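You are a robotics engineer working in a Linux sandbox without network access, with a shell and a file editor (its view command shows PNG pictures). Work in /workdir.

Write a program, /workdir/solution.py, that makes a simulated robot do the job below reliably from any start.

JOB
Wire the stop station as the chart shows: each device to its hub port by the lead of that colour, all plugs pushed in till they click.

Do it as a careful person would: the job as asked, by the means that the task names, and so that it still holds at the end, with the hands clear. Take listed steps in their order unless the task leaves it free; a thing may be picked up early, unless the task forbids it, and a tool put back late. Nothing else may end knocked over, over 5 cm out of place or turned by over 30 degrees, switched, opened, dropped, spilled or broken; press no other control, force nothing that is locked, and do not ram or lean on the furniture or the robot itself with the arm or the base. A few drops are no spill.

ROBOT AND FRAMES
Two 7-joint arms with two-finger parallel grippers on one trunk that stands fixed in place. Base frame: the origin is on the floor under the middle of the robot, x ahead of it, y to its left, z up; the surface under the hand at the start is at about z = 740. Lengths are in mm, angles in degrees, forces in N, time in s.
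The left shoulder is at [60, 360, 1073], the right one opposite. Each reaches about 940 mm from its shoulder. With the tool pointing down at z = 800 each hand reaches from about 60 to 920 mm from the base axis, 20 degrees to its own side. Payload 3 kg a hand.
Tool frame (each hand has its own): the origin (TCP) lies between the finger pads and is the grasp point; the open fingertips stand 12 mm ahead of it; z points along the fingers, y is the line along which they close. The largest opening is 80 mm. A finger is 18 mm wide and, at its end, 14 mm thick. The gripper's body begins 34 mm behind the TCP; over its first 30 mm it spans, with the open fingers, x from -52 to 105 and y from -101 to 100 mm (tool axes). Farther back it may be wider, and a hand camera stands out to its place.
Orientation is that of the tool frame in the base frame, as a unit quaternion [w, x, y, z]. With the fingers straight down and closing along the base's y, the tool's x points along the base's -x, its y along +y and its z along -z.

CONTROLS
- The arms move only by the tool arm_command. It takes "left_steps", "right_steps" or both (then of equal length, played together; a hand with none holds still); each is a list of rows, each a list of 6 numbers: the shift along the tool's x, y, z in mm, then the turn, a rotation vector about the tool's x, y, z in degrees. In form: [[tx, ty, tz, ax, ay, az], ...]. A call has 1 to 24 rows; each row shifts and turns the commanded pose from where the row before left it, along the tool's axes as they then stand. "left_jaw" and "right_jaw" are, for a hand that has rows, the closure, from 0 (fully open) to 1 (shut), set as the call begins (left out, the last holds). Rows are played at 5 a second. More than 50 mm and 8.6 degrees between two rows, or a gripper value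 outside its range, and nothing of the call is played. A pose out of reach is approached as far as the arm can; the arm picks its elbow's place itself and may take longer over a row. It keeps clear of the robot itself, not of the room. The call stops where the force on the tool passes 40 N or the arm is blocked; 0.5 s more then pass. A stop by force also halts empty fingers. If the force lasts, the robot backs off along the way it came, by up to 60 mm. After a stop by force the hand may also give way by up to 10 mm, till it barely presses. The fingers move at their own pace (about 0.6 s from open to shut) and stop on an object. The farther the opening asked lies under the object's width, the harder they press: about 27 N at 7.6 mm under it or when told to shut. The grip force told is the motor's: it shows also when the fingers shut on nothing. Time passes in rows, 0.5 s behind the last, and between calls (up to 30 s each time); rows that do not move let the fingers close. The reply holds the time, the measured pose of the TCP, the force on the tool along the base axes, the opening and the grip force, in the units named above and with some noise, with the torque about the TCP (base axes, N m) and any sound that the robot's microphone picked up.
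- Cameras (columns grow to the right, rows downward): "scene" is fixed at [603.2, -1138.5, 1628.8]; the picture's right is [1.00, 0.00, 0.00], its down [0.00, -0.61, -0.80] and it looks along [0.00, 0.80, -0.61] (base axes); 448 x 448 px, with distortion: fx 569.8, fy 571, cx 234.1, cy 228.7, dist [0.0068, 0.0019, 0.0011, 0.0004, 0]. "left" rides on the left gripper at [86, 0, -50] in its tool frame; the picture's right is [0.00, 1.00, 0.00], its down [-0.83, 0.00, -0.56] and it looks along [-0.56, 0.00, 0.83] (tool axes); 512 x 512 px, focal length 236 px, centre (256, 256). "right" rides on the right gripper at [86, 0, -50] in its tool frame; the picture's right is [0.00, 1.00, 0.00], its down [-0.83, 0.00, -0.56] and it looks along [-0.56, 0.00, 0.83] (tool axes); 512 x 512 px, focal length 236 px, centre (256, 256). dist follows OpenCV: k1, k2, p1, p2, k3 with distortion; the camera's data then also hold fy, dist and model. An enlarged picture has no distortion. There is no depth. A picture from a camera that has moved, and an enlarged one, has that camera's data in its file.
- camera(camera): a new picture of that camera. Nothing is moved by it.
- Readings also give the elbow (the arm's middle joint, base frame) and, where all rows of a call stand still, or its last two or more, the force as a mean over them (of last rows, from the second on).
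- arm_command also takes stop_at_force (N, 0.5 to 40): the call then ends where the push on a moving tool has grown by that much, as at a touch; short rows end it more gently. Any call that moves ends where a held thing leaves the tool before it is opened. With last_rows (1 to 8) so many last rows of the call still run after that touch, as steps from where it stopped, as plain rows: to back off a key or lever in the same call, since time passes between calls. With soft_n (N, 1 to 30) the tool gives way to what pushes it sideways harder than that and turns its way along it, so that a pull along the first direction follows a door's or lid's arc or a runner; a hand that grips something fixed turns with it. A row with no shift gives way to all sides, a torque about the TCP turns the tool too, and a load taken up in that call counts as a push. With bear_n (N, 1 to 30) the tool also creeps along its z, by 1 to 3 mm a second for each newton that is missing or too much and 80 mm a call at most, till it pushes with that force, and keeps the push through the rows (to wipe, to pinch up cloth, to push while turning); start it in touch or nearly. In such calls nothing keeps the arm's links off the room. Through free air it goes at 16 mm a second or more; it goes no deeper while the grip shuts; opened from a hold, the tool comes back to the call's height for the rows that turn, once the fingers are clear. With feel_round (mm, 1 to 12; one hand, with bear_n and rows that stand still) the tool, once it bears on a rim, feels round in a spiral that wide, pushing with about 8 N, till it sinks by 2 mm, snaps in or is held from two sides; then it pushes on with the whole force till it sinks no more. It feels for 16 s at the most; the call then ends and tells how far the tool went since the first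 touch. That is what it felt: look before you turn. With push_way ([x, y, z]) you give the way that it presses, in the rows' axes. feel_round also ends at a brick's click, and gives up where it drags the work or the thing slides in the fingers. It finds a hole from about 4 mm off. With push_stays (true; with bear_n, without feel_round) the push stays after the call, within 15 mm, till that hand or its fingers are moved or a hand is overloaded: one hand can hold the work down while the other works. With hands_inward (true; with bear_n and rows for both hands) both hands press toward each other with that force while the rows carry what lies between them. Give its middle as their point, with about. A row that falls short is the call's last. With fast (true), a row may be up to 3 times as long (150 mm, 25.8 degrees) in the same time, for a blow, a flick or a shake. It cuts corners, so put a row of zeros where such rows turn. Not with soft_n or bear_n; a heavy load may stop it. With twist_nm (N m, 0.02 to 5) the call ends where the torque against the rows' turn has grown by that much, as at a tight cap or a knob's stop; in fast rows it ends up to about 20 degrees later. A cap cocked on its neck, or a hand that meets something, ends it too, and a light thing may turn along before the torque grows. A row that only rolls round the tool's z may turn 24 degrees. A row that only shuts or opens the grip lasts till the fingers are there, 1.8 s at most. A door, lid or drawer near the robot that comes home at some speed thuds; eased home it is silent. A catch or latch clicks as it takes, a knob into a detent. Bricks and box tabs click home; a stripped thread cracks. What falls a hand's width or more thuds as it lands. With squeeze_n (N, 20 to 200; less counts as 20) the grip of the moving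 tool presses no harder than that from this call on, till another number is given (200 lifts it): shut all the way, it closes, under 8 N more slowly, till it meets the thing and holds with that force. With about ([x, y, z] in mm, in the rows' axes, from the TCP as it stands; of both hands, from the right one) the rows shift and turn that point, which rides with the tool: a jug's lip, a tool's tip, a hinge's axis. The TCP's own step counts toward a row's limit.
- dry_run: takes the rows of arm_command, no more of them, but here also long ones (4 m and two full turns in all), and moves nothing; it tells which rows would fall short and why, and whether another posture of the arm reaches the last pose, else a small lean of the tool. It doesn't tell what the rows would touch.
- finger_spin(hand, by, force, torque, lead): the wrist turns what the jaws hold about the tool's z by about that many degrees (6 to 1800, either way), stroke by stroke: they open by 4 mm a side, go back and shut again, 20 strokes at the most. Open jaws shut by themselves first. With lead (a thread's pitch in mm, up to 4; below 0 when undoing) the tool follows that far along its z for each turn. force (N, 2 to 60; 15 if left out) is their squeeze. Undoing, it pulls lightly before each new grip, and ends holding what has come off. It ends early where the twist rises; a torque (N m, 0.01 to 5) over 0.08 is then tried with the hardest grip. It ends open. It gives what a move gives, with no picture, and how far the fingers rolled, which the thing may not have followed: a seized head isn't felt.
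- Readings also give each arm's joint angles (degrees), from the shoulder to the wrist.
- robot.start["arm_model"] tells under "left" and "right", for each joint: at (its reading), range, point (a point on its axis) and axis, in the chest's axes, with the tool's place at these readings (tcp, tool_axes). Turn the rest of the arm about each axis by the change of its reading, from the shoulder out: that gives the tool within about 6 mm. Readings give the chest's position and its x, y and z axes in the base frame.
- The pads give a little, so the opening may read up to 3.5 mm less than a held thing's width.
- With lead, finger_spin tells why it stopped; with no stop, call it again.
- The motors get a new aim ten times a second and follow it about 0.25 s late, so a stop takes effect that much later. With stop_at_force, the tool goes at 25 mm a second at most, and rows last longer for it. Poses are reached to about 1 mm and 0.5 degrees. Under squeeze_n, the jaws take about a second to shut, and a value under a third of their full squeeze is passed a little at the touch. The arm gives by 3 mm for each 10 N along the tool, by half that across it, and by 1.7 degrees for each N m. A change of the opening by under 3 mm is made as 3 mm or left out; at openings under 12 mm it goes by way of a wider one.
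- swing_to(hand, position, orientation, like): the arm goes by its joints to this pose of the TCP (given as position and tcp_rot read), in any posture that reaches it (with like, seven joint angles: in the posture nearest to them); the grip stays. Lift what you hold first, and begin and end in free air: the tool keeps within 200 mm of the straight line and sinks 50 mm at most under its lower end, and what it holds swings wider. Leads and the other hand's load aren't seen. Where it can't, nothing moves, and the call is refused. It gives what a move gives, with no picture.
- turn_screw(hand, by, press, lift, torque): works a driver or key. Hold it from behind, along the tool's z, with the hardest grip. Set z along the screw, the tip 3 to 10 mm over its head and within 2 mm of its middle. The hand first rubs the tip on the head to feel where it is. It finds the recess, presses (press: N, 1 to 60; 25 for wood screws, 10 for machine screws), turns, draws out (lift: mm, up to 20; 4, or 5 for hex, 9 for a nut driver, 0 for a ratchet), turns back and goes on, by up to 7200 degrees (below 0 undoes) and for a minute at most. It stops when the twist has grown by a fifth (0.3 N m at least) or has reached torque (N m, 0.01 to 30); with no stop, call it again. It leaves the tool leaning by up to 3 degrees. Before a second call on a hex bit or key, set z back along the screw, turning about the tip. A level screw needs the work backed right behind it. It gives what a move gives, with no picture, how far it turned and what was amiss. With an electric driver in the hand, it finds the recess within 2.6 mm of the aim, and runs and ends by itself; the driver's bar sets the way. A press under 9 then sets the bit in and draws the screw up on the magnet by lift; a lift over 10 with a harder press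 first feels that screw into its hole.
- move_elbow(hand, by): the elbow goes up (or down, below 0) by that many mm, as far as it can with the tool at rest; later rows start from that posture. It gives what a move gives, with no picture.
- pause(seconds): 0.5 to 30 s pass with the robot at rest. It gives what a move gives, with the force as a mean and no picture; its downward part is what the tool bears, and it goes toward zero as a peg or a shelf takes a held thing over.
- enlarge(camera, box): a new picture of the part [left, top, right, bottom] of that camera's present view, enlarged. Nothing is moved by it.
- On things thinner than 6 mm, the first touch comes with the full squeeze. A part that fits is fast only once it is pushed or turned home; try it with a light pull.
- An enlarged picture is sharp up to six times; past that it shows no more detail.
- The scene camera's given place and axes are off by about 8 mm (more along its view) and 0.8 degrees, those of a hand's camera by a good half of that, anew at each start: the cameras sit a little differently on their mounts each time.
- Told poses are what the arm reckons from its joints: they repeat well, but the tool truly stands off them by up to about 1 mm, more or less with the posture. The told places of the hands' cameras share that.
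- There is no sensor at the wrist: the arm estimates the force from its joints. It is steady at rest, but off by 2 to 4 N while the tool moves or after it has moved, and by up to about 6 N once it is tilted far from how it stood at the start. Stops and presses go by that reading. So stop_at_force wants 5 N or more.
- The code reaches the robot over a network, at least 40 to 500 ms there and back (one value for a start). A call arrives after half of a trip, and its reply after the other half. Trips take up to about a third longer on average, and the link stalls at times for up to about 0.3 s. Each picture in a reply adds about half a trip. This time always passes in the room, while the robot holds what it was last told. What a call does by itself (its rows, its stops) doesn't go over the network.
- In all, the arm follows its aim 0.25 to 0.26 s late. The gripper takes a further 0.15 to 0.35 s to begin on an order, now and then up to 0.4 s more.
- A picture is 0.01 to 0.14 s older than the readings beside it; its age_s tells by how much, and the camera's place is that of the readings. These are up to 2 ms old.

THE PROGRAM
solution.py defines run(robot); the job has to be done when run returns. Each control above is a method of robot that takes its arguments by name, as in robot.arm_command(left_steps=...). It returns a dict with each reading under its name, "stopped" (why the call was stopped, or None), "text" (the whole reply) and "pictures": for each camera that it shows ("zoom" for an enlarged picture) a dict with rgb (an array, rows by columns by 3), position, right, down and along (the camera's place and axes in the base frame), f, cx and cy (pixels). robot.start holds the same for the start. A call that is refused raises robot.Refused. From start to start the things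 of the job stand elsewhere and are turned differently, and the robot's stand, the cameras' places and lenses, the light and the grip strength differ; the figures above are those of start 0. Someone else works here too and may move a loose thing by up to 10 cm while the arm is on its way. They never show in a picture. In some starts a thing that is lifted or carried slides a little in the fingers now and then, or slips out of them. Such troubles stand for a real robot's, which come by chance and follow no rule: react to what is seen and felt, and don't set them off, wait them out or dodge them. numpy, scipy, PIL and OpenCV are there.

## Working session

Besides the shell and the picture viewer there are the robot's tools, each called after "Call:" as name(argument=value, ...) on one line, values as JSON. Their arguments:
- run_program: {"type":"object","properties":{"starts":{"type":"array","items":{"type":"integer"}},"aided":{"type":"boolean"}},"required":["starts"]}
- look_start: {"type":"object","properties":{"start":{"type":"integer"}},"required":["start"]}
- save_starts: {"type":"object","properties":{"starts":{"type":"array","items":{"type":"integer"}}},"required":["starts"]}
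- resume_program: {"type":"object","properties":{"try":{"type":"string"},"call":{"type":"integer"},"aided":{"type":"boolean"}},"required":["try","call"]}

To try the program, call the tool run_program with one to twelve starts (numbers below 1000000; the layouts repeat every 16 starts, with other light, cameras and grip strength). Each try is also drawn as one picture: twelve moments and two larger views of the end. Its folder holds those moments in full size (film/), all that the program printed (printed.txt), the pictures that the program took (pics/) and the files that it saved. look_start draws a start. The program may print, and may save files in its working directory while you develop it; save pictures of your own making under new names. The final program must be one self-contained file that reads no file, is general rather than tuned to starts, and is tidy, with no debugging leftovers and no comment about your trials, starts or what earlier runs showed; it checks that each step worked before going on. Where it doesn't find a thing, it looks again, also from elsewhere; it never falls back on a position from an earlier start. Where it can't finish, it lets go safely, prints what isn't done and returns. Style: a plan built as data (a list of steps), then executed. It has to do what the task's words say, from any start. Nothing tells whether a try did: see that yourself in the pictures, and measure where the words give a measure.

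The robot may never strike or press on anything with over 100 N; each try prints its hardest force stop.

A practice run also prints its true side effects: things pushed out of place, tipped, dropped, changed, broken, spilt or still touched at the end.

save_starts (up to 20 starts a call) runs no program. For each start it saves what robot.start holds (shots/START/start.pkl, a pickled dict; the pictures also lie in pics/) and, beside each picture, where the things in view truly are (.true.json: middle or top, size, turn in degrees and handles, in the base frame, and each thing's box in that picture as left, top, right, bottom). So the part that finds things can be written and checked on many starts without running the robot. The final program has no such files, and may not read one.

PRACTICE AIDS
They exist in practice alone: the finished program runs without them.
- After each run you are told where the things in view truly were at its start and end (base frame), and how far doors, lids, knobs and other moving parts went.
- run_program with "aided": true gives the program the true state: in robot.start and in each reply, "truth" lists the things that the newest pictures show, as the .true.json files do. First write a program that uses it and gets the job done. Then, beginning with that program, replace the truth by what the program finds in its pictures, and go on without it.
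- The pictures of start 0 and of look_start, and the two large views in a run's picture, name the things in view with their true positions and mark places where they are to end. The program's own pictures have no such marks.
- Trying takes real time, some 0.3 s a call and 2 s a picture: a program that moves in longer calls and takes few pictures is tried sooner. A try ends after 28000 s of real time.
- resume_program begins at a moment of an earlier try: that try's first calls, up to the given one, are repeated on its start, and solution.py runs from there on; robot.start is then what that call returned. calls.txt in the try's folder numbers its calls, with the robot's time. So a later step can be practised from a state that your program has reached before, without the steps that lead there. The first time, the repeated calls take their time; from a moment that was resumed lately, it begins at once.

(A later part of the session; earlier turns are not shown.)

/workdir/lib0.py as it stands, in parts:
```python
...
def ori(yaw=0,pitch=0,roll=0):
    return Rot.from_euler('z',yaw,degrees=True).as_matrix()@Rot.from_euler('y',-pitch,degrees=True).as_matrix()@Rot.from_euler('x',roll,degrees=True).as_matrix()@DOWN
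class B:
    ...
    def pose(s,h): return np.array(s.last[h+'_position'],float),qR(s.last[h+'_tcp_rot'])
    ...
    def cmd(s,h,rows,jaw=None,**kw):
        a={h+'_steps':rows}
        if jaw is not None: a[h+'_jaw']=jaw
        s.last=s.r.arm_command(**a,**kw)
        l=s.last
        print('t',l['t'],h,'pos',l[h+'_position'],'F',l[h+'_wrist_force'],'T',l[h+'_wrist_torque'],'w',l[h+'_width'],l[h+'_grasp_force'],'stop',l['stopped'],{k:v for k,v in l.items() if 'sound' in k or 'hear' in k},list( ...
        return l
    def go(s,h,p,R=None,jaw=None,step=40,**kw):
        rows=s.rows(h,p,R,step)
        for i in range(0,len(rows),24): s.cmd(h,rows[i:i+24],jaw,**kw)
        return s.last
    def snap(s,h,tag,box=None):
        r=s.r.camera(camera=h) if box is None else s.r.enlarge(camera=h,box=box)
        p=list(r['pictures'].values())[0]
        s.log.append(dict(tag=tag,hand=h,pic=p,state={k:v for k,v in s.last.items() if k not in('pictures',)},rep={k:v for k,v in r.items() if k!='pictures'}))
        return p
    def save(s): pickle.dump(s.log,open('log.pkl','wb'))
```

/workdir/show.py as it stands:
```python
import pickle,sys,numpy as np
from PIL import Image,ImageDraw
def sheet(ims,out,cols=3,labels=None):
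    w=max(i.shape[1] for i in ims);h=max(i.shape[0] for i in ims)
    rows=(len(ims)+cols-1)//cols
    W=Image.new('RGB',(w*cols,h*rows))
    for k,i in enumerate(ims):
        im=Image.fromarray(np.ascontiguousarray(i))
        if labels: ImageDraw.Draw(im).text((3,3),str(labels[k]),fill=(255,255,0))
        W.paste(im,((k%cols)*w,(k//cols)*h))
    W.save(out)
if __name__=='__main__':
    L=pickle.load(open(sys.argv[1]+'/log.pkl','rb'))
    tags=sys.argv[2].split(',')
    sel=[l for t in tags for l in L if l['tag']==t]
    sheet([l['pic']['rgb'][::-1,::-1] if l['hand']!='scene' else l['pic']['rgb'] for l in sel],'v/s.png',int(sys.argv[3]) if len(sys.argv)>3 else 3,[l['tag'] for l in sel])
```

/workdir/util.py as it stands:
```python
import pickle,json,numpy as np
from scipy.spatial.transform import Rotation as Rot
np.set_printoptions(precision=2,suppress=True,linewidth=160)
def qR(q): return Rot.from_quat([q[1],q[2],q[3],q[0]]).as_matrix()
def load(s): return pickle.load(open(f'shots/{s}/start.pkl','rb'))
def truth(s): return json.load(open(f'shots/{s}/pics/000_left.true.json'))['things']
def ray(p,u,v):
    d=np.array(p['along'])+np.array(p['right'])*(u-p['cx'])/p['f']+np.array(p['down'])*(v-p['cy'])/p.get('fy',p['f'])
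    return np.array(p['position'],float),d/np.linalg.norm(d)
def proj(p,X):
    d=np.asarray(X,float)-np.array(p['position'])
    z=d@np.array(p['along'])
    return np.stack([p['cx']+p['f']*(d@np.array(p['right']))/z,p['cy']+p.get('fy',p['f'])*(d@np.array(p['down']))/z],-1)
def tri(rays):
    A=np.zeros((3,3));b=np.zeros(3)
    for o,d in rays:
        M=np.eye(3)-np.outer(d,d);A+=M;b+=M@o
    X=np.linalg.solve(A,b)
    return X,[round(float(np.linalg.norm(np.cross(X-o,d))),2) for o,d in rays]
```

View /workdir/v/s.png

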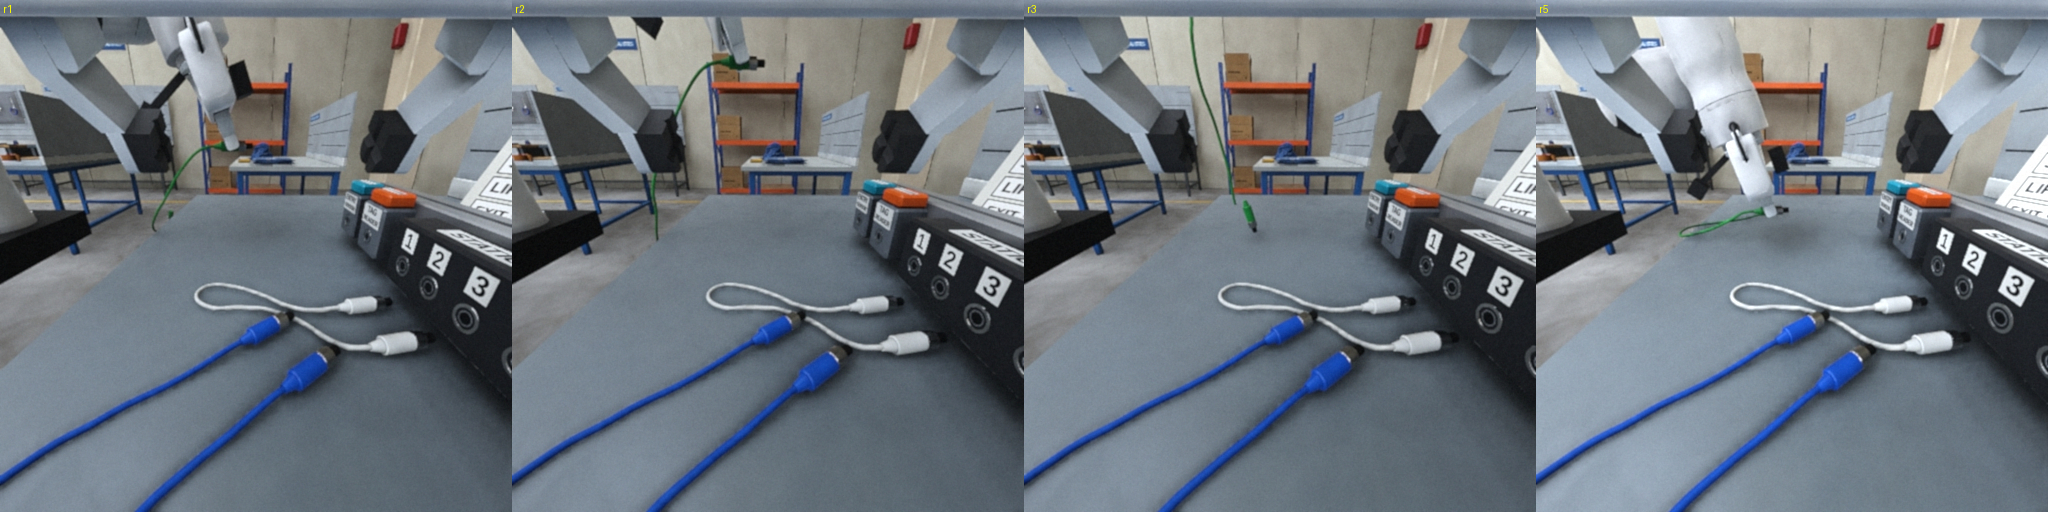

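```bash
cd /workdir; cat lib0.py > solution.py; cat >> solution.py <<'E'
import builtins
def tr(l,c='green'):
    builtins.print('  t',l.get('t'),np.round(l['left_position']),' ; '.join(f"{[int(x) for x in t['centre']]} {t.get('yaw','')} {t.get('tilt','')}" for t in l.get('truth',[]) if c in t['name']))
def print(*a): pass
def run(robot):
    b=B(robot); h='left'
    b.last=robot.pause(seconds=0.5)
    R=ori(8,20)
    b.snap('scene','s0'); b.snap(h,'l0')
    def wait(n,s=0.5):
        for i in range(n): b.last=robot.pause(seconds=s); tr(b.last)
    for k in range(1,6):
        b.go(h,[557+10*k,298,792+20*k],R,step=10); tr(b.last)
    wait(4,1)
    b.snap('right','r1')
    for k in range(1,8):
        b.go(h,[607,298,892+45*k],R,step=15); tr(b.last)
    wait(6)
    b.snap('right','r2')
    for k in range(1,10):
        b.go(h,[607,298-15*k,1207-45*k],R,step=15); tr(b.last)
    wait(6,1)
    b.snap('right','r3')
    b.save()
E
```

```text
(no output)
```

Call:
resume_program(try="004_start0", call=14, aided=true)

```text
start 0: the program ran to its end; ended at 70 s after 43 calls; force stops 0; side effects: ss green lead b is still touched; picture: runs/008_start0/film.png
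truly, at the start (base frame, mm): yellow lead middle [609.0, -226.0, 743.0]; yellow plug middle [724.0, -191.0, 747.0], turned -86.0 degrees; yellow plug middle [728.0, -243.0, 747.0], turned -86.0 degrees; green lead middle [442.0, 309.0, 743.0]; green plug middle [555.0, 351.0, 747.0], turned -82.0 degrees; green plug middle [562.0, 299.0, 747.0], turned -82.0 degrees; red lead middle [630.0, -397.0, 743.0]; red plug middle [748.0, -374.0, 747.0], turned -91.0 degrees; red plug middle [747.0, -426.0, 747.0], turned -91.0 degrees; blue lead middle [528.0, -24.0, 743.0]; blue plug middle [607.0, 67.0, 747.0], turned -54.0 degrees; blue plug middle [638.0, 25.0, 747.0], turned -53.0 degrees; white lead middle [607.0, 101.0, 743.0]; white plug middle [708.0, 100.0, 747.0], turned -79.0 degrees; white plug middle [718.0, 49.0, 747.0], turned -79.0 degrees
truly, at the end (base frame, mm): yellow lead middle [609.0, -226.0, 743.0]; yellow plug middle [724.0, -191.0, 747.0], turned -86.0 degrees; yellow plug middle [728.0, -243.0, 747.0], turned -86.0 degrees; green lead middle [521.0, 236.0, 754.0]; green plug middle [640.0, 342.0, 748.0], turned -59.0 degrees; green plug middle [611.0, 164.0, 794.0], turned -82.0 degrees; red lead middle [630.0, -397.0, 743.0]; red plug middle [748.0, -374.0, 747.0], turned -91.0 degrees; red plug middle [747.0, -426.0, 747.0], turned -91.0 degrees; blue lead middle [528.0, -24.0, 743.0]; blue plug middle [607.0, 67.0, 747.0], turned -54.0 degrees; blue plug middle [638.0, 25.0, 747.0], turned -53.0 degrees; white lead middle [607.0, 101.0, 743.0]; white plug middle [708.0, 100.0, 747.0], turned -79.0 degrees; white plug middle [718.0, 49.0, 747.0], turned -79.0 degrees; wiring chart middle [1062.0, 119.0, 873.0], turned -73.0 degrees
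 -82.0 91
  t 34.8 [ 607.  298. 1072.] [484, 279, 923]   ; [390, 288, 736] 90.0 24 ; [611, 299, 1065] -82.0 91
  t 36.3 [ 607.  298. 1118.] [520, 280, 965]   ; [504, 318, 770] 78.0 3 ; [611, 299, 1110] -82.0 91
  t 37.6 [ 607.  298. 1162.] [529, 279, 996]   ; [511, 293, 788] 91.0 2 ; [611, 298, 1155] -82.0 91
  t 38.9 [ 607.  298. 1207.] [532, 281, 1039]   ; [515, 294, 830] 89.0 1 ; [611, 299, 1200] -82.0 91
  t 40.0 [ 607.  298. 1207.] [528, 257, 1043]   ; [505, 239, 836] 95.0 7 ; [611, 299, 1200] -82.0 91
  t 41.2 [ 607.  298. 1207.] [527, 243, 1048]   ; [501, 204, 844] 98.0 13 ; [611, 299, 1200] -82.0 91
  t 42.4 [ 607.  298. 1207.] [528, 247, 1046]   ; [505, 211, 841] 96.0 12 ; [611, 299, 1200] -82.0 91
  t 43.6 [ 607.  298. 1207.] [533, 269, 1040]   ; [519, 266, 831] 89.0 3 ; [611, 299, 1200] -82.0 91
  t 44.8 [ 607.  298. 1207.] [539, 298, 1039]   ; [539, 335, 834] 79.0 8 ; [611, 299, 1200] -82.0 91
  t 46.0 [ 607.  298. 1207.] [542, 311, 1040]   ; [552, 370, 842] 75.0 15 ; [611, 299, 1200] -82.0 91
  t 47.7 [ 607.  283. 1162.] [535, 264, 995]   ; [526, 276, 786] 85.0 2 ; [611, 284, 1155] -82.0 91
  t 49.2 [ 607.  268. 1117.] [516, 229, 967]   ; [513, 252, 770] 73.0 14 ; [611, 268, 1110] -82.0 91
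  t 50.7 [ 607.  253. 1072.] [569, 251, 916]   ; [665, 313, 761] 73.0 53 ; [611, 253, 1065] -82.0 91
  t 52.2 [ 607.  238. 1026.] [511, 215, 893]   ; [573, 285, 755] 50.0 67 ; [611, 239, 1019] -82.0 91
  t 53.6 [607. 223. 982.] [506, 202, 863]   ; [574, 285, 752] 5.0 74 ; [611, 224, 975] -82.0 91
  t 55.1 [607. 209. 938.] [553, 252, 817]   ; [659, 375, 752] -12.0 74 ; [611, 209, 930] -82.0 91
  t 56.6 [607. 193. 892.] [533, 233, 787]   ; [640, 347, 748] -54.0 90 ; [612, 193, 885] -82.0 91
  t 58.1 [607. 178. 847.] [524, 237, 770]   ; [640, 342, 748] -59.0 90 ; [611, 178, 840] -82.0 91
  t 59.6 [607. 163. 802.] [521, 236, 754]   ; [640, 342, 748] -59.0 90 ; [612, 164, 794] -82.0 91
  t 61.2 [607. 163. 802.] [521, 236, 754]   ; [640, 342, 748] -59.0 90 ; [611, 164, 794] -82.0 91
  t 62.9 [607. 163. 802.] [521, 236, 754]   ; [640, 342, 748] -59.0 90 ; [611, 164, 794] -82.0 91
  t 64.6 [607. 163. 802.] [521, 236, 754]   ; [640, 342, 748] -59.0 90 ; [611, 164, 794] -82.0 91
  t 66.3 [607. 163. 802.] [521, 236, 754]   ; [640, 342, 748] -59.0 90 ; [611, 164, 794] -82.0 91
  t 67.9 [607. 163. 802.] [521, 236, 754]   ; [640, 342, 748] -59.0 90 ; [611, 164, 794] -82.0 91
  t 69.6 [607. 163. 802.] [521, 236, 754]   ; [640, 342, 748] -59.0 90 ; [611, 164, 794] -82.0 91
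```

```bash
cd /workdir; cat runs/008_start0/printed.txt
```

```text
  t 17.2 [567. 298. 812.] [457, 297, 760]   ; [568, 341, 748] -78.0 90 ; [571, 298, 805] -82.0 91
  t 18.5 [578. 299. 832.] [470, 303, 768]   ; [584, 350, 748] -80.0 90 ; [582, 300, 825] -82.0 90
  t 19.8 [587. 297. 852.] [484, 299, 775]   ; [597, 348, 748] -84.0 90 ; [591, 298, 845] -83.0 91
  t 21.1 [596. 298. 872.] [444, 338, 778]   ; [369, 458, 649] 65.0 31 ; [600, 299, 864] -82.0 90
  t 22.4 [607. 297. 892.] [450, 283, 775]   ; [385, 255, 593] 24.0 21 ; [612, 298, 885] -82.0 91
  t 24.0 [607. 297. 892.] [451, 289, 777]   ; [386, 302, 592] 32.0 2 ; [612, 298, 884] -82.0 91
  t 25.7 [607. 297. 892.] [451, 289, 777]   ; [388, 306, 593] 33.0 1 ; [612, 298, 884] -82.0 91
  t 27.4 [607. 297. 892.] [451, 289, 777]   ; [387, 308, 593] 33.0 1 ; [612, 298, 884] -82.0 91
  t 29.1 [607. 297. 892.] [451, 289, 777]   ; [387, 308, 593] 33.0 1 ; [612, 298, 884] -82.0 91
  t 30.8 [607. 298. 937.] [457, 287, 809]   ; [381, 304, 622] 59.0 3 ; [611, 298, 930] -82.0 91
  t 32.1 [607. 299. 982.] [465, 284, 845]   ; [380, 301, 658] 83.0 7 ; [611, 300, 975] -82.0 91
  t 33.4 [ 607.  298. 1027.] [476, 280, 883]   ; [386, 297, 696] 93.0 14 ; [611, 299, 1019] -82.0 91
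  t 34.8 [ 607.  298. 1072.] [484, 279, 923]   ; [390, 288, 736] 90.0 24 ; [611, 299, 1065] -82.0 91
  t 36.3 [ 607.  298. 1118.] [520, 280, 965]   ; [504, 318, 770] 78.0 3 ; [611, 299, 1110] -82.0 91
  t 37.6 [ 607.  298. 1162.] [529, 279, 996]   ; [511, 293, 788] 91.0 2 ; [611, 298, 1155] -82.0 91
  t 38.9 [ 607.  298. 1207.] [532, 281, 1039]   ; [515, 294, 830] 89.0 1 ; [611, 299, 1200] -82.0 91
  t 40.0 [ 607.  298. 1207.] [528, 257, 1043]   ; [505, 239, 836] 95.0 7 ; [611, 299, 1200] -82.0 91
  t 41.2 [ 607.  298. 1207.] [527, 243, 1048]   ; [501, 204, 844] 98.0 13 ; [611, 299, 1200] -82.0 91
  t 42.4 [ 607.  298. 1207.] [528, 247, 1046]   ; [505, 211, 841] 96.0 12 ; [611, 299, 1200] -82.0 91
  t 43.6 [ 607.  298. 1207.] [533, 269, 1040]   ; [519, 266, 831] 89.0 3 ; [611, 299, 1200] -82.0 91
  t 44.8 [ 607.  298. 1207.] [539, 298, 1039]   ; [539, 335, 834] 79.0 8 ; [611, 299, 1200] -82.0 91
  t 46.0 [ 607.  298. 1207.] [542, 311, 1040]   ; [552, 370, 842] 75.0 15 ; [611, 299, 1200] -82.0 91
  t 47.7 [ 607.  283. 1162.] [535, 264, 995]   ; [526, 276, 786] 85.0 2 ; [611, 284, 1155] -82.0 91
  t 49.2 [ 607.  268. 1117.] [516, 229, 967]   ; [513, 252, 770] 73.0 14 ; [611, 268, 1110] -82.0 91
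  t 50.7 [ 607.  253. 1072.] [569, 251, 916]   ; [665, 313, 761] 73.0 53 ; [611, 253, 1065] -82.0 91
  t 52.2 [ 607.  238. 1026.] [511, 215, 893]   ; [573, 285, 755] 50.0 67 ; [611, 239, 1019] -82.0 91
  t 53.6 [607. 223. 982.] [506, 202, 863]   ; [574, 285, 752] 5.0 74 ; [611, 224, 975] -82.0 91
  t 55.1 [607. 209. 938.] [553, 252, 817]   ; [659, 375, 752] -12.0 74 ; [611, 209, 930] -82.0 91
  t 56.6 [607. 193. 892.] [533, 233, 787]   ; [640, 347, 748] -54.0 90 ; [612, 193, 885] -82.0 91
  t 58.1 [607. 178. 847.] [524, 237, 770]   ; [640, 342, 748] -59.0 90 ; [611, 178, 840] -82.0 91
  t 59.6 [607. 163. 802.] [521, 236, 754]   ; [640, 342, 748] -59.0 90 ; [612, 164, 794] -82.0 91
  t 61.2 [607. 163. 802.] [521, 236, 754]   ; [640, 342, 748] -59.0 90 ; [611, 164, 794] -82.0 91
  t 62.9 [607. 163. 802.] [521, 236, 754]   ; [640, 342, 748] -59.0 90 ; [611, 164, 794] -82.0 91
  t 64.6 [607. 163. 802.] [521, 236, 754]   ; [640, 342, 748] -59.0 90 ; [611, 164, 794] -82.0 91
  t 66.3 [607. 163. 802.] [521, 236, 754]   ; [640, 342, 748] -59.0 90 ; [611, 164, 794] -82.0 91
  t 67.9 [607. 163. 802.] [521, 236, 754]   ; [640, 342, 748] -59.0 90 ; [611, 164, 794] -82.0 91
  t 69.6 [607. 163. 802.] [521, 236, 754]   ; [640, 342, 748] -59.0 90 ; [611, 164, 794] -82.0 91
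```

```bash
cd /workdir; cat lib0.py > solution.py; cat >> solution.py <<'E'
import builtins
T0=time.time()
def tr(l,c='green'):
    o=[]
    for t in l.get('truth',[]):
        if c in t['name']:
            o.append(str([[int(x) for x in q] for q in t['corners']]).replace(' ','') if 'corners' in t else f"{[int(x) for x in t['centre']]} y{t['yaw']+90:.0f} t{t['tilt']}")
    builtins.print(f"{time.time()-T0:.0f}s t",l.get('t'),' ; '.join(o))
def print(*a): pass
def run(robot):
    b=B(robot); h='left'
    P=sorted([t for t in robot.start['truth'] if t['name']=='green plug'],key=lambda t:-t['centre'][1])[0]
    yaw=P['yaw']+90; R=ori(yaw,20); a=np.array([np.cos(np.radians(yaw)),np.sin(np.radians(yaw)),0])
    c=np.array(P['centre'][:2]+[755.])-a*4
    b.go(h,c+[0,0,40],R,jaw=0.55); b.go(h,c,R,step=15); b.cmd(h,[[0]*6],jaw=1.0); tr(b.last)
    def wait(n,s=0.5):
        for i in range(n): b.last=robot.pause(seconds=s); tr(b.last)
    apex=c-a*170
    for k in range(1,4):
        y=yaw+25*k
        b.go(h,apex+175*np.array([np.cos(np.radians(y)),np.sin(np.radians(y)),0])+[0,0,25],ori(yaw+20*k,20),step=15); tr(b.last)
    wait(4,2)
    p,_=b.pose(h)
    b.go(h,p+[60,80,0],None,step=15); tr(b.last)
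    wait(4,2)
    p,_=b.pose(h)
    for k in range(1,5):
        b.go(h,p+[0,0,35*k],None,step=12); tr(b.last)
    wait(3,2)
E
```

```text
(no output)
```

Call:
run_program(starts=[0,5,9], aided=true)

```text
start 0: the program ran to its end; ended at 47 s after 22 calls; force stops 0; side effects: ss green lead a is still touched; picture: runs/009_start0/film.png
truly, at the start (base frame, mm): yellow lead middle [609.0, -226.0, 743.0]; yellow plug middle [724.0, -191.0, 747.0], turned -86.0 degrees; yellow plug middle [728.0, -243.0, 747.0], turned -86.0 degrees; green lead middle [442.0, 309.0, 743.0]; green plug middle [555.0, 351.0, 747.0], turned -82.0 degrees; green plug middle [562.0, 299.0, 747.0], turned -82.0 degrees; red lead middle [630.0, -397.0, 743.0]; red plug middle [748.0, -374.0, 747.0], turned -91.0 degrees; red plug middle [747.0, -426.0, 747.0], turned -91.0 degrees; blue lead middle [528.0, -24.0, 743.0]; blue plug middle [607.0, 67.0, 747.0], turned -54.0 degrees; blue plug middle [638.0, 25.0, 747.0], turned -53.0 degrees; white lead middle [607.0, 101.0, 743.0]; white plug middle [708.0, 100.0, 747.0], turned -79.0 degrees; white plug middle [718.0, 49.0, 747.0], turned -79.0 degrees
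truly, at the end (base frame, mm): yellow lead middle [609.0, -226.0, 743.0]; yellow plug middle [724.0, -191.0, 747.0], turned -86.0 degrees; yellow plug middle [728.0, -243.0, 747.0], turned -86.0 degrees; green lead middle [426.0, 510.0, 809.0]; green plug middle [465.0, 584.0, 912.0], turned -22.0 degrees; green plug middle [478.0, 631.0, 748.0], turned -20.0 degrees; red lead middle [630.0, -397.0, 743.0]; red plug middle [748.0, -374.0, 747.0], turned -91.0 degrees; red plug middle [747.0, -426.0, 747.0], turned -91.0 degrees; blue lead middle [528.0, -24.0, 743.0]; blue plug middle [607.0, 67.0, 747.0], turned -54.0 degrees; blue plug middle [638.0, 25.0, 747.0], turned -53.0 degrees; white lead middle [607.0, 101.0, 743.0]; white plug middle [708.0, 100.0, 747.0], turned -79.0 degrees; white plug middle [718.0, 49.0, 747.0], turned -79.0 degrees
5s t 5.0 [[535,296,747],[528,347,747],[363,314,741],[374,280,742]] ; [555, 351, 747] y8 t90 ; [562, 299, 747] y8 t90
11s t 6.8 [[535,296,747],[508,410,773],[366,335,741],[374,295,740]] ; [533, 423, 773] y29 t90 ; [562, 299, 747] y8 t90
17s t 8.7 [[541,304,747],[460,458,773],[358,333,741],[378,296,741]] ; [478, 478, 773] y48 t90 ; [568, 303, 748] y-2 t90
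22s t 10.6 [[543,309,747],[395,478,773],[351,329,742],[388,294,741]] ; [405, 504, 773] y68 t90 ; [571, 307, 748] y-5 t90
27s t 13.3 [[543,309,747],[395,478,773],[351,329,742],[388,294,741]] ; [406, 504, 773] y68 t90 ; [571, 307, 748] y-5 t90
31s t 16.0 [[543,309,747],[395,478,773],[351,329,742],[388,294,741]] ; [406, 504, 773] y68 t90 ; [571, 307, 748] y-5 t90
35s t 18.7 [[543,309,747],[395,478,773],[351,329,742],[388,294,741]] ; [406, 504, 773] y68 t90 ; [571, 307, 748] y-5 t90
40s t 21.3 [[543,309,747],[395,478,773],[351,329,742],[388,294,741]] ; [406, 504, 773] y68 t90 ; [571, 307, 748] y-5 t90
46s t 23.4 [[561,334,748],[455,559,773],[386,419,745],[410,375,742]] ; [465, 585, 772] y68 t90 ; [586, 322, 748] y-26 t90
53s t 26.1 [[580,342,748],[455,559,773],[398,414,744],[428,372,742]] ; [465, 584, 772] y68 t90 ; [605, 330, 748] y-26 t90
62s t 28.8 [[597,352,748],[455,559,773],[409,410,744],[443,371,742]] ; [465, 584, 772] y68 t90 ; [623, 341, 748] y-22 t90
70s t 31.4 [[614,363,748],[455,559,773],[421,407,744],[459,372,742]] ; [465, 585, 772] y68 t90 ; [640, 354, 748] y-18 t90
77s t 34.1 [[619,367,747],[455,559,773],[425,406,744],[463,372,742]] ; [465, 584, 772] y68 t90 ; [645, 359, 748] y-16 t90
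80s t 35.4 [[597,424,748],[455,559,807],[407,414,749],[445,389,742]] ; [465, 585, 807] y68 t90 ; [624, 424, 748] y0 t90
83s t 36.7 [[506,564,748],[455,559,843],[395,432,762],[425,419,744]] ; [466, 585, 843] y68 t90 ; [518, 588, 748] y63 t90
88s t 38.0 [[481,584,747],[481,584,747],[387,439,783],[406,433,762]] ; [465, 584, 876] y68 t90 ; [491, 609, 748] y68 t90
92s t 39.2 [[481,589,747],[481,589,747],[411,437,808],[428,434,785]] ; [465, 584, 912] y68 t90 ; [484, 616, 748] y85 t90
97s t 41.9 [[468,605,747],[468,605,747],[386,455,804],[396,452,783]] ; [465, 584, 912] y68 t90 ; [478, 631, 748] y70 t90
102s t 44.6 [[468,605,747],[468,605,747],[386,455,804],[396,452,783]] ; [465, 584, 912] y68 t90 ; [478, 631, 748] y70 t90
106s t 47.3 [[468,605,747],[468,605,747],[386,455,804],[396,452,783]] ; [465, 584, 912] y68 t90 ; [478, 631, 748] y70 t90

start 5: the program ran to its end; ended at 46 s after 22 calls; force stops 1, the hardest at 40 N; side effects: ss green lead a is still touched; picture: runs/009_start5/film.png
truly, at the start (base frame, mm): yellow lead middle [471.0, -118.0, 743.0]; yellow plug middle [591.0, -127.0, 747.0], turned -107.0 degrees; yellow plug middle [576.0, -177.0, 747.0], turned -107.0 degrees; green lead middle [453.0, 253.0, 743.0]; green plug middle [573.0, 264.0, 747.0], turned -97.0 degrees; green plug middle [567.0, 213.0, 747.0], turned -97.0 degrees; red lead middle [568.0, -248.0, 743.0]; red plug middle [680.0, -291.0, 747.0], turned -123.0 degrees; red plug middle [652.0, -334.0, 747.0], turned -123.0 degrees; blue lead middle [513.0, 33.0, 743.0]; blue plug middle [621.0, -20.0, 747.0], turned -129.0 degrees; blue plug middle [588.0, -60.0, 747.0], turned -129.0 degrees; white lead middle [502.0, 135.0, 743.0]; white plug middle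 [620.0, 158.0, 747.0], turned -91.0 degrees; white plug middle [619.0, 106.0, 747.0], turned -91.0 degrees
truly, at the end (base frame, mm): yellow lead middle [471.0, -118.0, 743.0]; yellow plug middle [591.0, -127.0, 747.0], turned -107.0 degrees; yellow plug middle [576.0, -177.0, 747.0], turned -107.0 degrees; green lead middle [482.0, 401.0, 808.0]; green plug middle [528.0, 530.0, 913.0], turned -37.0 degrees; green plug middle [562.0, 251.0, 748.0], turned -144.0 degrees; red lead middle [568.0, -248.0, 743.0]; red plug middle [680.0, -291.0, 747.0], turned -123.0 degrees; red plug middle [652.0, -334.0, 747.0], turned -123.0 degrees; blue lead middle [513.0, 33.0, 743.0]; blue plug middle [621.0, -20.0, 747.0], turned -129.0 degrees; blue plug middle [588.0, -60.0, 747.0], turned -129.0 degrees; white lead middle [502.0, 135.0, 743.0]; white plug middle [620.0, 158.0, 747.0], turned -91.0 degrees; white plug middle [619.0, 106.0, 747.0], turned -91.0 degrees
6s t 4.9 [[546,268,747],[378,279,742],[380,243,742],[539,216,747]] ; [573, 265, 748] y-6 t91 ; [567, 213, 747] y-7 t90
10s t 6.7 [[543,334,772],[386,298,741],[383,256,741],[539,216,747]] ; [570, 340, 773] y14 t91 ; [567, 213, 747] y-7 t90
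16s t 8.5 [[547,223,748],[509,391,773],[378,296,742],[388,256,742]] ; [531, 406, 773] y33 t91 ; [573, 215, 748] y-17 t90
21s t 10.3 [[547,223,748],[451,428,772],[369,296,743],[393,252,742]] ; [468, 450, 773] y53 t91 ; [573, 215, 748] y-18 t90
26s t 12.9 [[547,223,748],[451,428,772],[369,296,743],[393,252,742]] ; [468, 450, 773] y53 t91 ; [573, 215, 748] y-18 t90
30s t 15.5 [[547,223,748],[451,428,772],[369,296,743],[393,252,742]] ; [468, 450, 773] y53 t91 ; [573, 215, 748] y-18 t90
34s t 18.1 [[547,223,748],[451,428,772],[369,296,743],[393,252,742]] ; [468, 450, 773] y53 t91 ; [573, 215, 748] y-18 t90
39s t 20.8 [[547,223,748],[451,428,772],[369,296,743],[393,252,742]] ; [468, 450, 773] y53 t91 ; [573, 215, 748] y-18 t90
45s t 22.8 [[557,240,747],[511,509,772],[419,383,745],[557,240,747]] ; [528, 531, 773] y53 t91 ; [576, 220, 748] y-47 t90
50s t 25.4 [[557,240,747],[511,509,772],[419,383,745],[557,240,747]] ; [528, 531, 773] y53 t91 ; [576, 220, 748] y-47 t90
55s t 28.1 [[557,240,747],[511,509,772],[419,383,745],[557,240,747]] ; [528, 531, 773] y53 t91 ; [576, 220, 748] y-47 t90
59s t 30.7 [[557,240,747],[511,509,772],[419,383,745],[557,240,747]] ; [528, 531, 773] y53 t91 ; [576, 220, 748] y-47 t90
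63s t 33.3 [[557,240,747],[511,509,772],[419,383,745],[557,240,747]] ; [528, 531, 773] y53 t91 ; [576, 220, 748] y-47 t90
66s t 34.5 [[556,244,747],[511,508,808],[420,389,756],[556,244,747]] ; [527, 530, 808] y53 t91 ; [574, 223, 748] y-49 t90
70s t 35.8 [[555,253,748],[512,508,842],[426,402,766],[555,253,748]] ; [528, 530, 843] y53 t91 ; [571, 231, 748] y-53 t90
76s t 37.0 [[548,273,748],[511,509,877],[429,425,772],[548,273,748]] ; [527, 531, 877] y53 t91 ; [563, 250, 748] y-56 t90
79s t 38.2 [[546,273,747],[512,508,912],[438,428,800],[546,273,747]] ; [529, 530, 913] y53 t91 ; [562, 251, 748] y-54 t90
82s t 40.9 [[546,273,747],[512,508,912],[438,428,800],[546,273,747]] ; [528, 530, 913] y53 t91 ; [562, 251, 748] y-54 t90
86s t 43.5 [[546,273,747],[512,508,912],[438,428,800],[546,273,747]] ; [528, 530, 913] y53 t91 ; [562, 251, 748] y-54 t90
89s t 46.1 [[546,273,747],[512,508,912],[438,428,800],[546,273,747]] ; [528, 530, 913] y53 t91 ; [562, 251, 748] y-54 t90

start 9: the program ran to its end; ended at 49 s after 22 calls; force stops 1, the hardest at 40 N; side effects: ss green lead a is still touched; picture: runs/009_start9/film.png
truly, at the start (base frame, mm): yellow lead middle [622.0, -119.0, 743.0]; yellow plug middle [729.0, -62.0, 747.0], turned -74.0 degrees; yellow plug middle [743.0, -112.0, 747.0], turned -74.0 degrees; green lead middle [474.0, 316.0, 743.0]; green plug middle [578.0, 378.0, 747.0], turned -72.0 degrees; green plug middle [594.0, 328.0, 747.0], turned -72.0 degrees; red lead middle [629.0, -366.0, 743.0]; red plug middle [715.0, -282.0, 747.0], turned -58.0 degrees; red plug middle [742.0, -326.0, 747.0], turned -58.0 degrees; blue lead middle [545.0, 102.0, 743.0]; blue plug middle [654.0, 154.0, 747.0], turned -78.0 degrees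; blue plug middle [665.0, 103.0, 747.0], turned -78.0 degrees; white lead middle [552.0, 210.0, 743.0]; white plug middle [667.0, 244.0, 747.0], turned -86.0 degrees; white plug middle [671.0, 192.0, 747.0], turned -86.0 degrees
truly, at the end (base frame, mm): yellow lead middle [622.0, -119.0, 743.0]; yellow plug middle [729.0, -62.0, 747.0], turned -74.0 degrees; yellow plug middle [743.0, -112.0, 747.0], turned -74.0 degrees; green lead middle [479.0, 456.0, 805.0]; green plug middle [464.0, 581.0, 912.0], turned -12.0 degrees; green plug middle [622.0, 372.0, 748.0], turned -117.0 degrees; red lead middle [629.0, -366.0, 743.0]; red plug middle [715.0, -282.0, 747.0], turned -58.0 degrees; red plug middle [742.0, -326.0, 747.0], turned -58.0 degrees; blue lead middle [545.0, 102.0, 743.0]; blue plug middle [654.0, 154.0, 747.0], turned -78.0 degrees; blue plug middle [665.0, 103.0, 747.0], turned -78.0 degrees; white lead middle [552.0, 210.0, 743.0]; white plug middle [667.0, 244.0, 747.0], turned -86.0 degrees; white plug middle [671.0, 192.0, 747.0], turned -86.0 degrees
6s t 5.6 [[568,320,747],[552,370,748],[395,308,740],[408,278,740]] ; [578, 379, 748] y18 t91 ; [594, 328, 747] y18 t90
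12s t 7.5 [[568,320,747],[522,429,773],[393,324,738],[414,289,739]] ; [543, 446, 773] y38 t90 ; [594, 328, 747] y18 t90
16s t 9.5 [[576,334,748],[465,467,774],[390,325,739],[418,295,739]] ; [480, 490, 774] y58 t90 ; [603, 337, 748] y6 t90
22s t 11.4 [[579,341,748],[399,476,773],[386,321,740],[429,295,740]] ; [405, 502, 773] y78 t91 ; [606, 344, 748] y6 t90
29s t 14.1 [[582,349,748],[399,475,773],[390,320,741],[430,296,740]] ; [405, 502, 773] y78 t91 ; [610, 352, 748] y7 t90
34s t 16.8 [[582,349,748],[399,475,773],[390,320,741],[430,296,740]] ; [405, 502, 773] y78 t91 ; [610, 352, 748] y7 t90
39s t 19.5 [[582,349,748],[399,475,773],[390,320,741],[430,296,740]] ; [405, 502, 773] y78 t91 ; [610, 352, 748] y7 t90
43s t 22.2 [[582,349,748],[399,475,773],[390,320,741],[430,296,740]] ; [405, 502, 773] y78 t91 ; [610, 352, 748] y7 t90
49s t 24.3 [[593,372,748],[458,555,772],[404,403,742],[436,369,741]] ; [464, 582, 773] y78 t91 ; [620, 368, 748] y-9 t90
54s t 27.0 [[594,373,748],[459,555,772],[405,403,742],[437,369,741]] ; [464, 582, 773] y78 t91 ; [621, 369, 748] y-9 t90
58s t 29.8 [[594,373,748],[459,555,772],[405,403,742],[437,369,741]] ; [464, 582, 773] y78 t91 ; [621, 369, 748] y-9 t90
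63s t 32.6 [[594,373,748],[459,555,772],[405,403,742],[437,369,741]] ; [464, 582, 773] y78 t91 ; [621, 369, 748] y-9 t90
68s t 35.3 [[594,373,748],[459,555,772],[405,403,742],[437,369,741]] ; [464, 582, 773] y78 t91 ; [621, 369, 748] y-9 t90
73s t 36.6 [[595,400,748],[458,555,807],[406,411,750],[439,380,742]] ; [464, 581, 807] y78 t91 ; [622, 397, 748] y-5 t90
76s t 37.9 [[592,368,747],[459,555,843],[408,424,764],[592,368,747]] ; [464, 582, 843] y78 t91 ; [618, 359, 748] y-18 t90
79s t 39.3 [[595,379,748],[458,555,878],[416,445,773],[595,379,748]] ; [464, 582, 878] y78 t91 ; [620, 367, 748] y-24 t90
82s t 40.6 [[598,385,747],[458,554,913],[424,456,796],[598,385,747]] ; [464, 581, 913] y78 t91 ; [622, 372, 748] y-27 t90
86s t 43.3 [[598,385,747],[458,554,912],[424,456,796],[598,385,747]] ; [464, 581, 912] y78 t91 ; [622, 372, 748] y-27 t90
90s t 46.0 [[598,385,747],[458,554,912],[424,456,796],[598,385,747]] ; [464, 581, 912] y78 t91 ; [622, 372, 748] y-27 t90
94s t 48.7 [[598,385,747],[458,554,912],[424,456,796],[598,385,747]] ; [464, 581, 912] y78 t91 ; [622, 372, 748] y-27 t90
```

```bash
cd /workdir; grep -c . runs/009_start5/calls.txt; head -3 runs/009_start5/calls.txt; cat > a1.py <<'E'
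from util import *
import cv2
from show import sheet
def onz(p,u,v,z):
    o,d=ray(p,u,v); return o+d*(z-o[2])/d[2]
ims=[]
for s in range(16):
    d=load(s); p=d['pictures']['left']
    hsv=cv2.cvtColor(p['rgb'],cv2.COLOR_RGB2HSV)
    m=((hsv[...,0]>=6)&(hsv[...,0]<=14)&(hsv[...,1]>150)&(hsv[...,2]>80)).astype(np.uint8)
    n,l,st,c=cv2.connectedComponentsWithStats(m); k=1+np.argmax(st[1:,4])
    X=onz(p,c[k][0]+.5,c[k][1]+.5,838)
    # top view mosaic
    xs=np.arange(1150,300,-2.5);ys=np.arange(800,-800,-2.5)
    P=np.stack([*np.meshgrid(xs,ys,indexing='ij'),np.full((len(xs),len(ys)),743.)],-1)
    out=np.zeros(P.shape[:2]+(3,),np.uint8)
    for h,sel in(('left',P[...,1]>=0),('right',P[...,1]<0)):
        q=d['pictures'][h]; uv=proj(q,P).astype(np.float32)-.5
        im=cv2.remap(q['rgb'],uv[...,0],uv[...,1],cv2.INTER_LINEAR); out[sel]=im[sel]
    g=cv2.cvtColor(out,cv2.COLOR_RGB2GRAY).astype(float)
    for x in(400,500): out[int((1150-x)/2.5),::4]=[255,0,0]
    ims.append(out)
    T=truth(s)
    print(s,'cap',np.round(X),'face-plug',[(t['name'][0],int(X[0]-12-t['centre'][0])) for t in T if 'plug' in t['name']],'apex',[int(X[0]-12-min(q[0] for q in t['corners'])) for t in T if 'lead' in t['name']])
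sheet(ims[:9],'v/s.png',3)
E
python3 a1.py
```

```text
22
1 2.2 s arm_command
2 3.7 s arm_command
3 4.9 s arm_command
0 cap [751. 203. 838.] face-plug [('y', 15), ('y', 11), ('g', 184), ('g', 177), ('r', -8), ('r', -7), ('b', 132), ('b', 101), ('w', 31), ('w', 21)] apex [206, 376, 179, 277, 210]
1 cap [757. 197. 838.] face-plug [('y', 201), ('y', 176), ('g', 29), ('g', 50), ('r', 57), ('r', 48), ('b', 125), ('b', 115), ('w', 29), ('w', 32)] apex [365, 222, 241, 304, 225]
2 cap [759. 306. 838.] face-plug [('y', 106), ('y', 126), ('g', 153), ('g', 163), ('r', 23), ('r', 53), ('b', 121), ('b', 91), ('w', 50), ('w', 22)] apex [306, 350, 207, 271, 211]
3 cap [756. 148. 838.] face-plug [('y', 71), ('y', 56), ('g', 149), ('g', 153), ('r', 73), ('r', 51), ('b', 36), ('b', 25), ('w', 22), ('w', 38)] apex [248, 344, 241, 215, 218]
4 cap [753. 196. 838.] face-plug [('y', 121), ('y', 141), ('g', 91), ('g', 61), ('r', 140), ('r', 167), ('b', 30), ('b', 36), ('w', 116), ('w', 148)] apex [317, 248, 321, 224, 297]
5 cap [744. 152. 838.] face-plug [('y', 140), ('y', 155), ('g', 158), ('g', 164), ('r', 51), ('r', 79), ('b', 110), ('b', 143), ('w', 111), ('w', 112)] apex [339, 353, 230, 288, 306]
6 cap [759. 203. 838.] face-plug [('y', 141), ('y', 142), ('g', 6), ('g', 25), ('r', 32), ('r', 32), ('b', 25), ('b', 37), ('w', 67), ('w', 84)] apex [337, 201, 219, 220, 260]
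7 cap [768. 200. 838.] face-plug [('y', 145), ('y', 152), ('g', 154), ('g', 136), ('r', 84), ('r', 96), ('b', 60), ('b', 83), ('w', 33), ('w', 48)] apex [344, 331, 276, 251, 228]
8 cap [759. 200. 838.] face-plug [('y', 197), ('y', 168), ('g', 188), ('g', 219), ('r', 36), ('r', 35), ('b', 133), ('b', 103), ('w', 143), ('w', 131)] apex [350, 366, 222, 280, 328]
9 cap [798. 244. 838.] face-plug [('y', 56), ('y', 42), ('g', 207), ('g', 191), ('r', 70), ('r', 43), ('b', 131), ('b', 120), ('w', 118), ('w', 114)] apex [237, 390, 228, 310, 308]
10 cap [756. 153. 838.] face-plug [('y', 207), ('y', 227), ('g', 89), ('g', 60), ('r', 9), ('r', -2), ('b', 70), ('b', 52), ('w', 217), ('w', 231)] apex [403, 245, 190, 255, 410]
11 cap [817. 202. 838.] face-plug [('y', 163), ('y', 191), ('g', -4), ('g', 8), ('r', 57), ('r', 36), ('b', 73), ('b', 67), ('w', 134), ('w', 162)] apex [350, 192, 227, 257, 319]
12 cap [810. 196. 838.] face-plug [('y', 105), ('y', 129), ('g', 113), ('g', 93), ('r', 51), ('r', 31), ('b', 49), ('b', 23), ('w', 58), ('w', 58)] apex [297, 289, 223, 208, 253]
13 cap [757. 197. 838.] face-plug [('y', 228), ('y', 210), ('g', 23), ('g', 31), ('r', 40), ('r', 46), ('b', 19), ('b', 32), ('w', 58), ('w', 39)] apex [403, 218, 231, 212, 223]
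14 cap [811. 100. 838.] face-plug [('y', 183), ('y', 174), ('g', 216), ('g', 204), ('r', 37), ('r', 19), ('b', 116), ('b', 128), ('w', 125), ('w', 124)] apex [368, 404, 211, 312, 319]
15 cap [751. 151. 838.] face-plug [('y', 173), ('y', 193), ('g', -2), ('g', 16), ('r', 62), ('r', 29), ('b', 113), ('b', 132), ('w', 111), ('w', 104)] apex [369, 192, 206, 308, 297]
```

View /workdir/v/s.png

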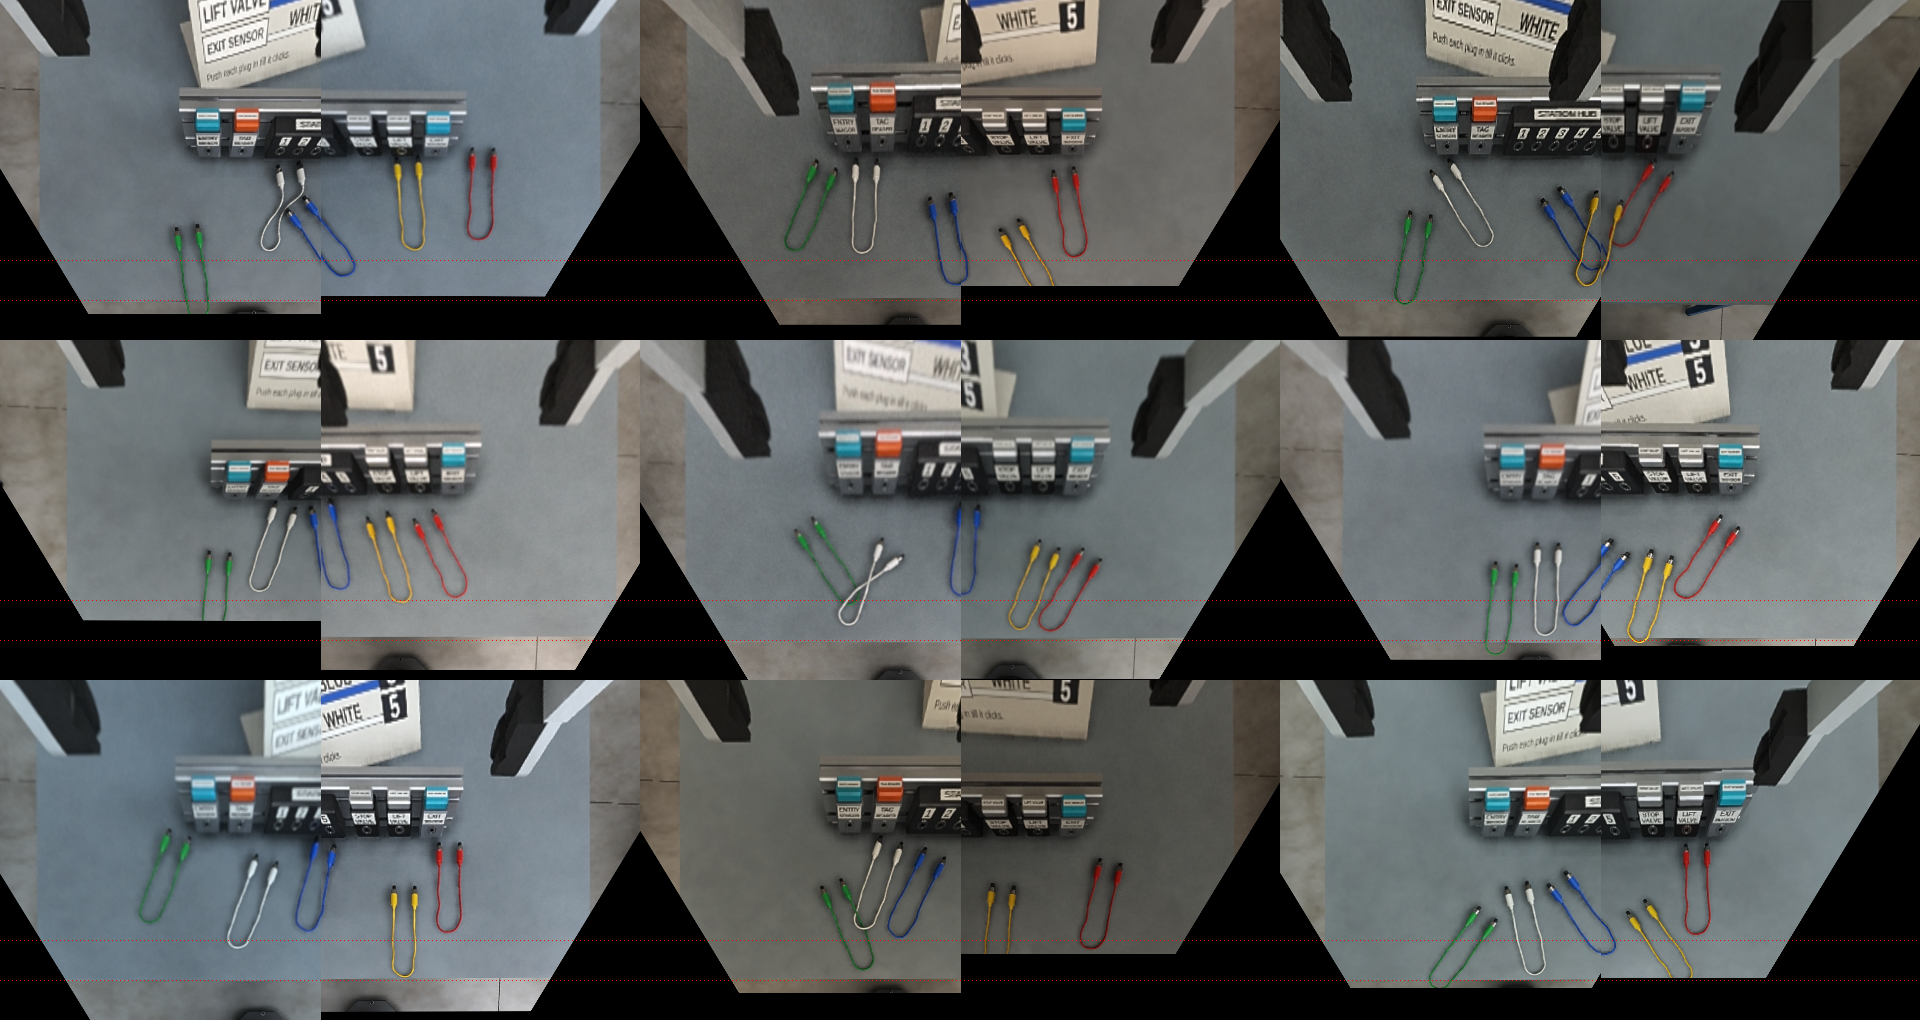

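```bash
cd /workdir; cat lib0.py > solution.py; cat >> solution.py <<'E'
import builtins
def pl(l):
    return [(t['centre'],t['yaw']+90,t['tilt']) for t in l.get('truth',[]) if 'green plug' in t['name'] and t['centre'][2]>760]
def print(*a): pass
P=builtins.print
def run(robot):
    b=B(robot); h='left'
    b.last=robot.pause(seconds=0.5)
    b.snap(h,'a')
    R=ori(0,20)
    for dy,dz in[(1.5,0),(-1.5,0),(2.5,0),(-2.5,0),(3.5,0),(0,1.5),(0,-1.5),(0,2.5),(0,-2.5),(0,3.5),(0,-3.5)]:
        b.go(h,[703,200+dy,791.8+dz],R); l=b.go(h,[703,200+dy,791.8+dz],R); p0=l['left_position']
        l=b.cmd(h,[list(R.T@[2,0,0])+[0,0,0]]*7,stop_at_force=9)
        P(dy,dz,'from',p0,'to',l['left_position'],l['left_wrist_force'],l['stopped'] and l['stopped'][:16],l.get('heard'),pl(l),l['t'])
        b.cmd(h,[list(R.T@[-6,0,0])+[0,0,0]]*2)
    b.go(h,[703,203,794.5],R); l=b.go(h,[707,203,794.5],R)
    l=b.cmd(h,[[0]*6]*4,bear_n=22,feel_round=5,push_way=list(R.T@[1,0,0]))
    P(l['text'],l['stopped'],pl(l))
E
```

```text
(no output)
```

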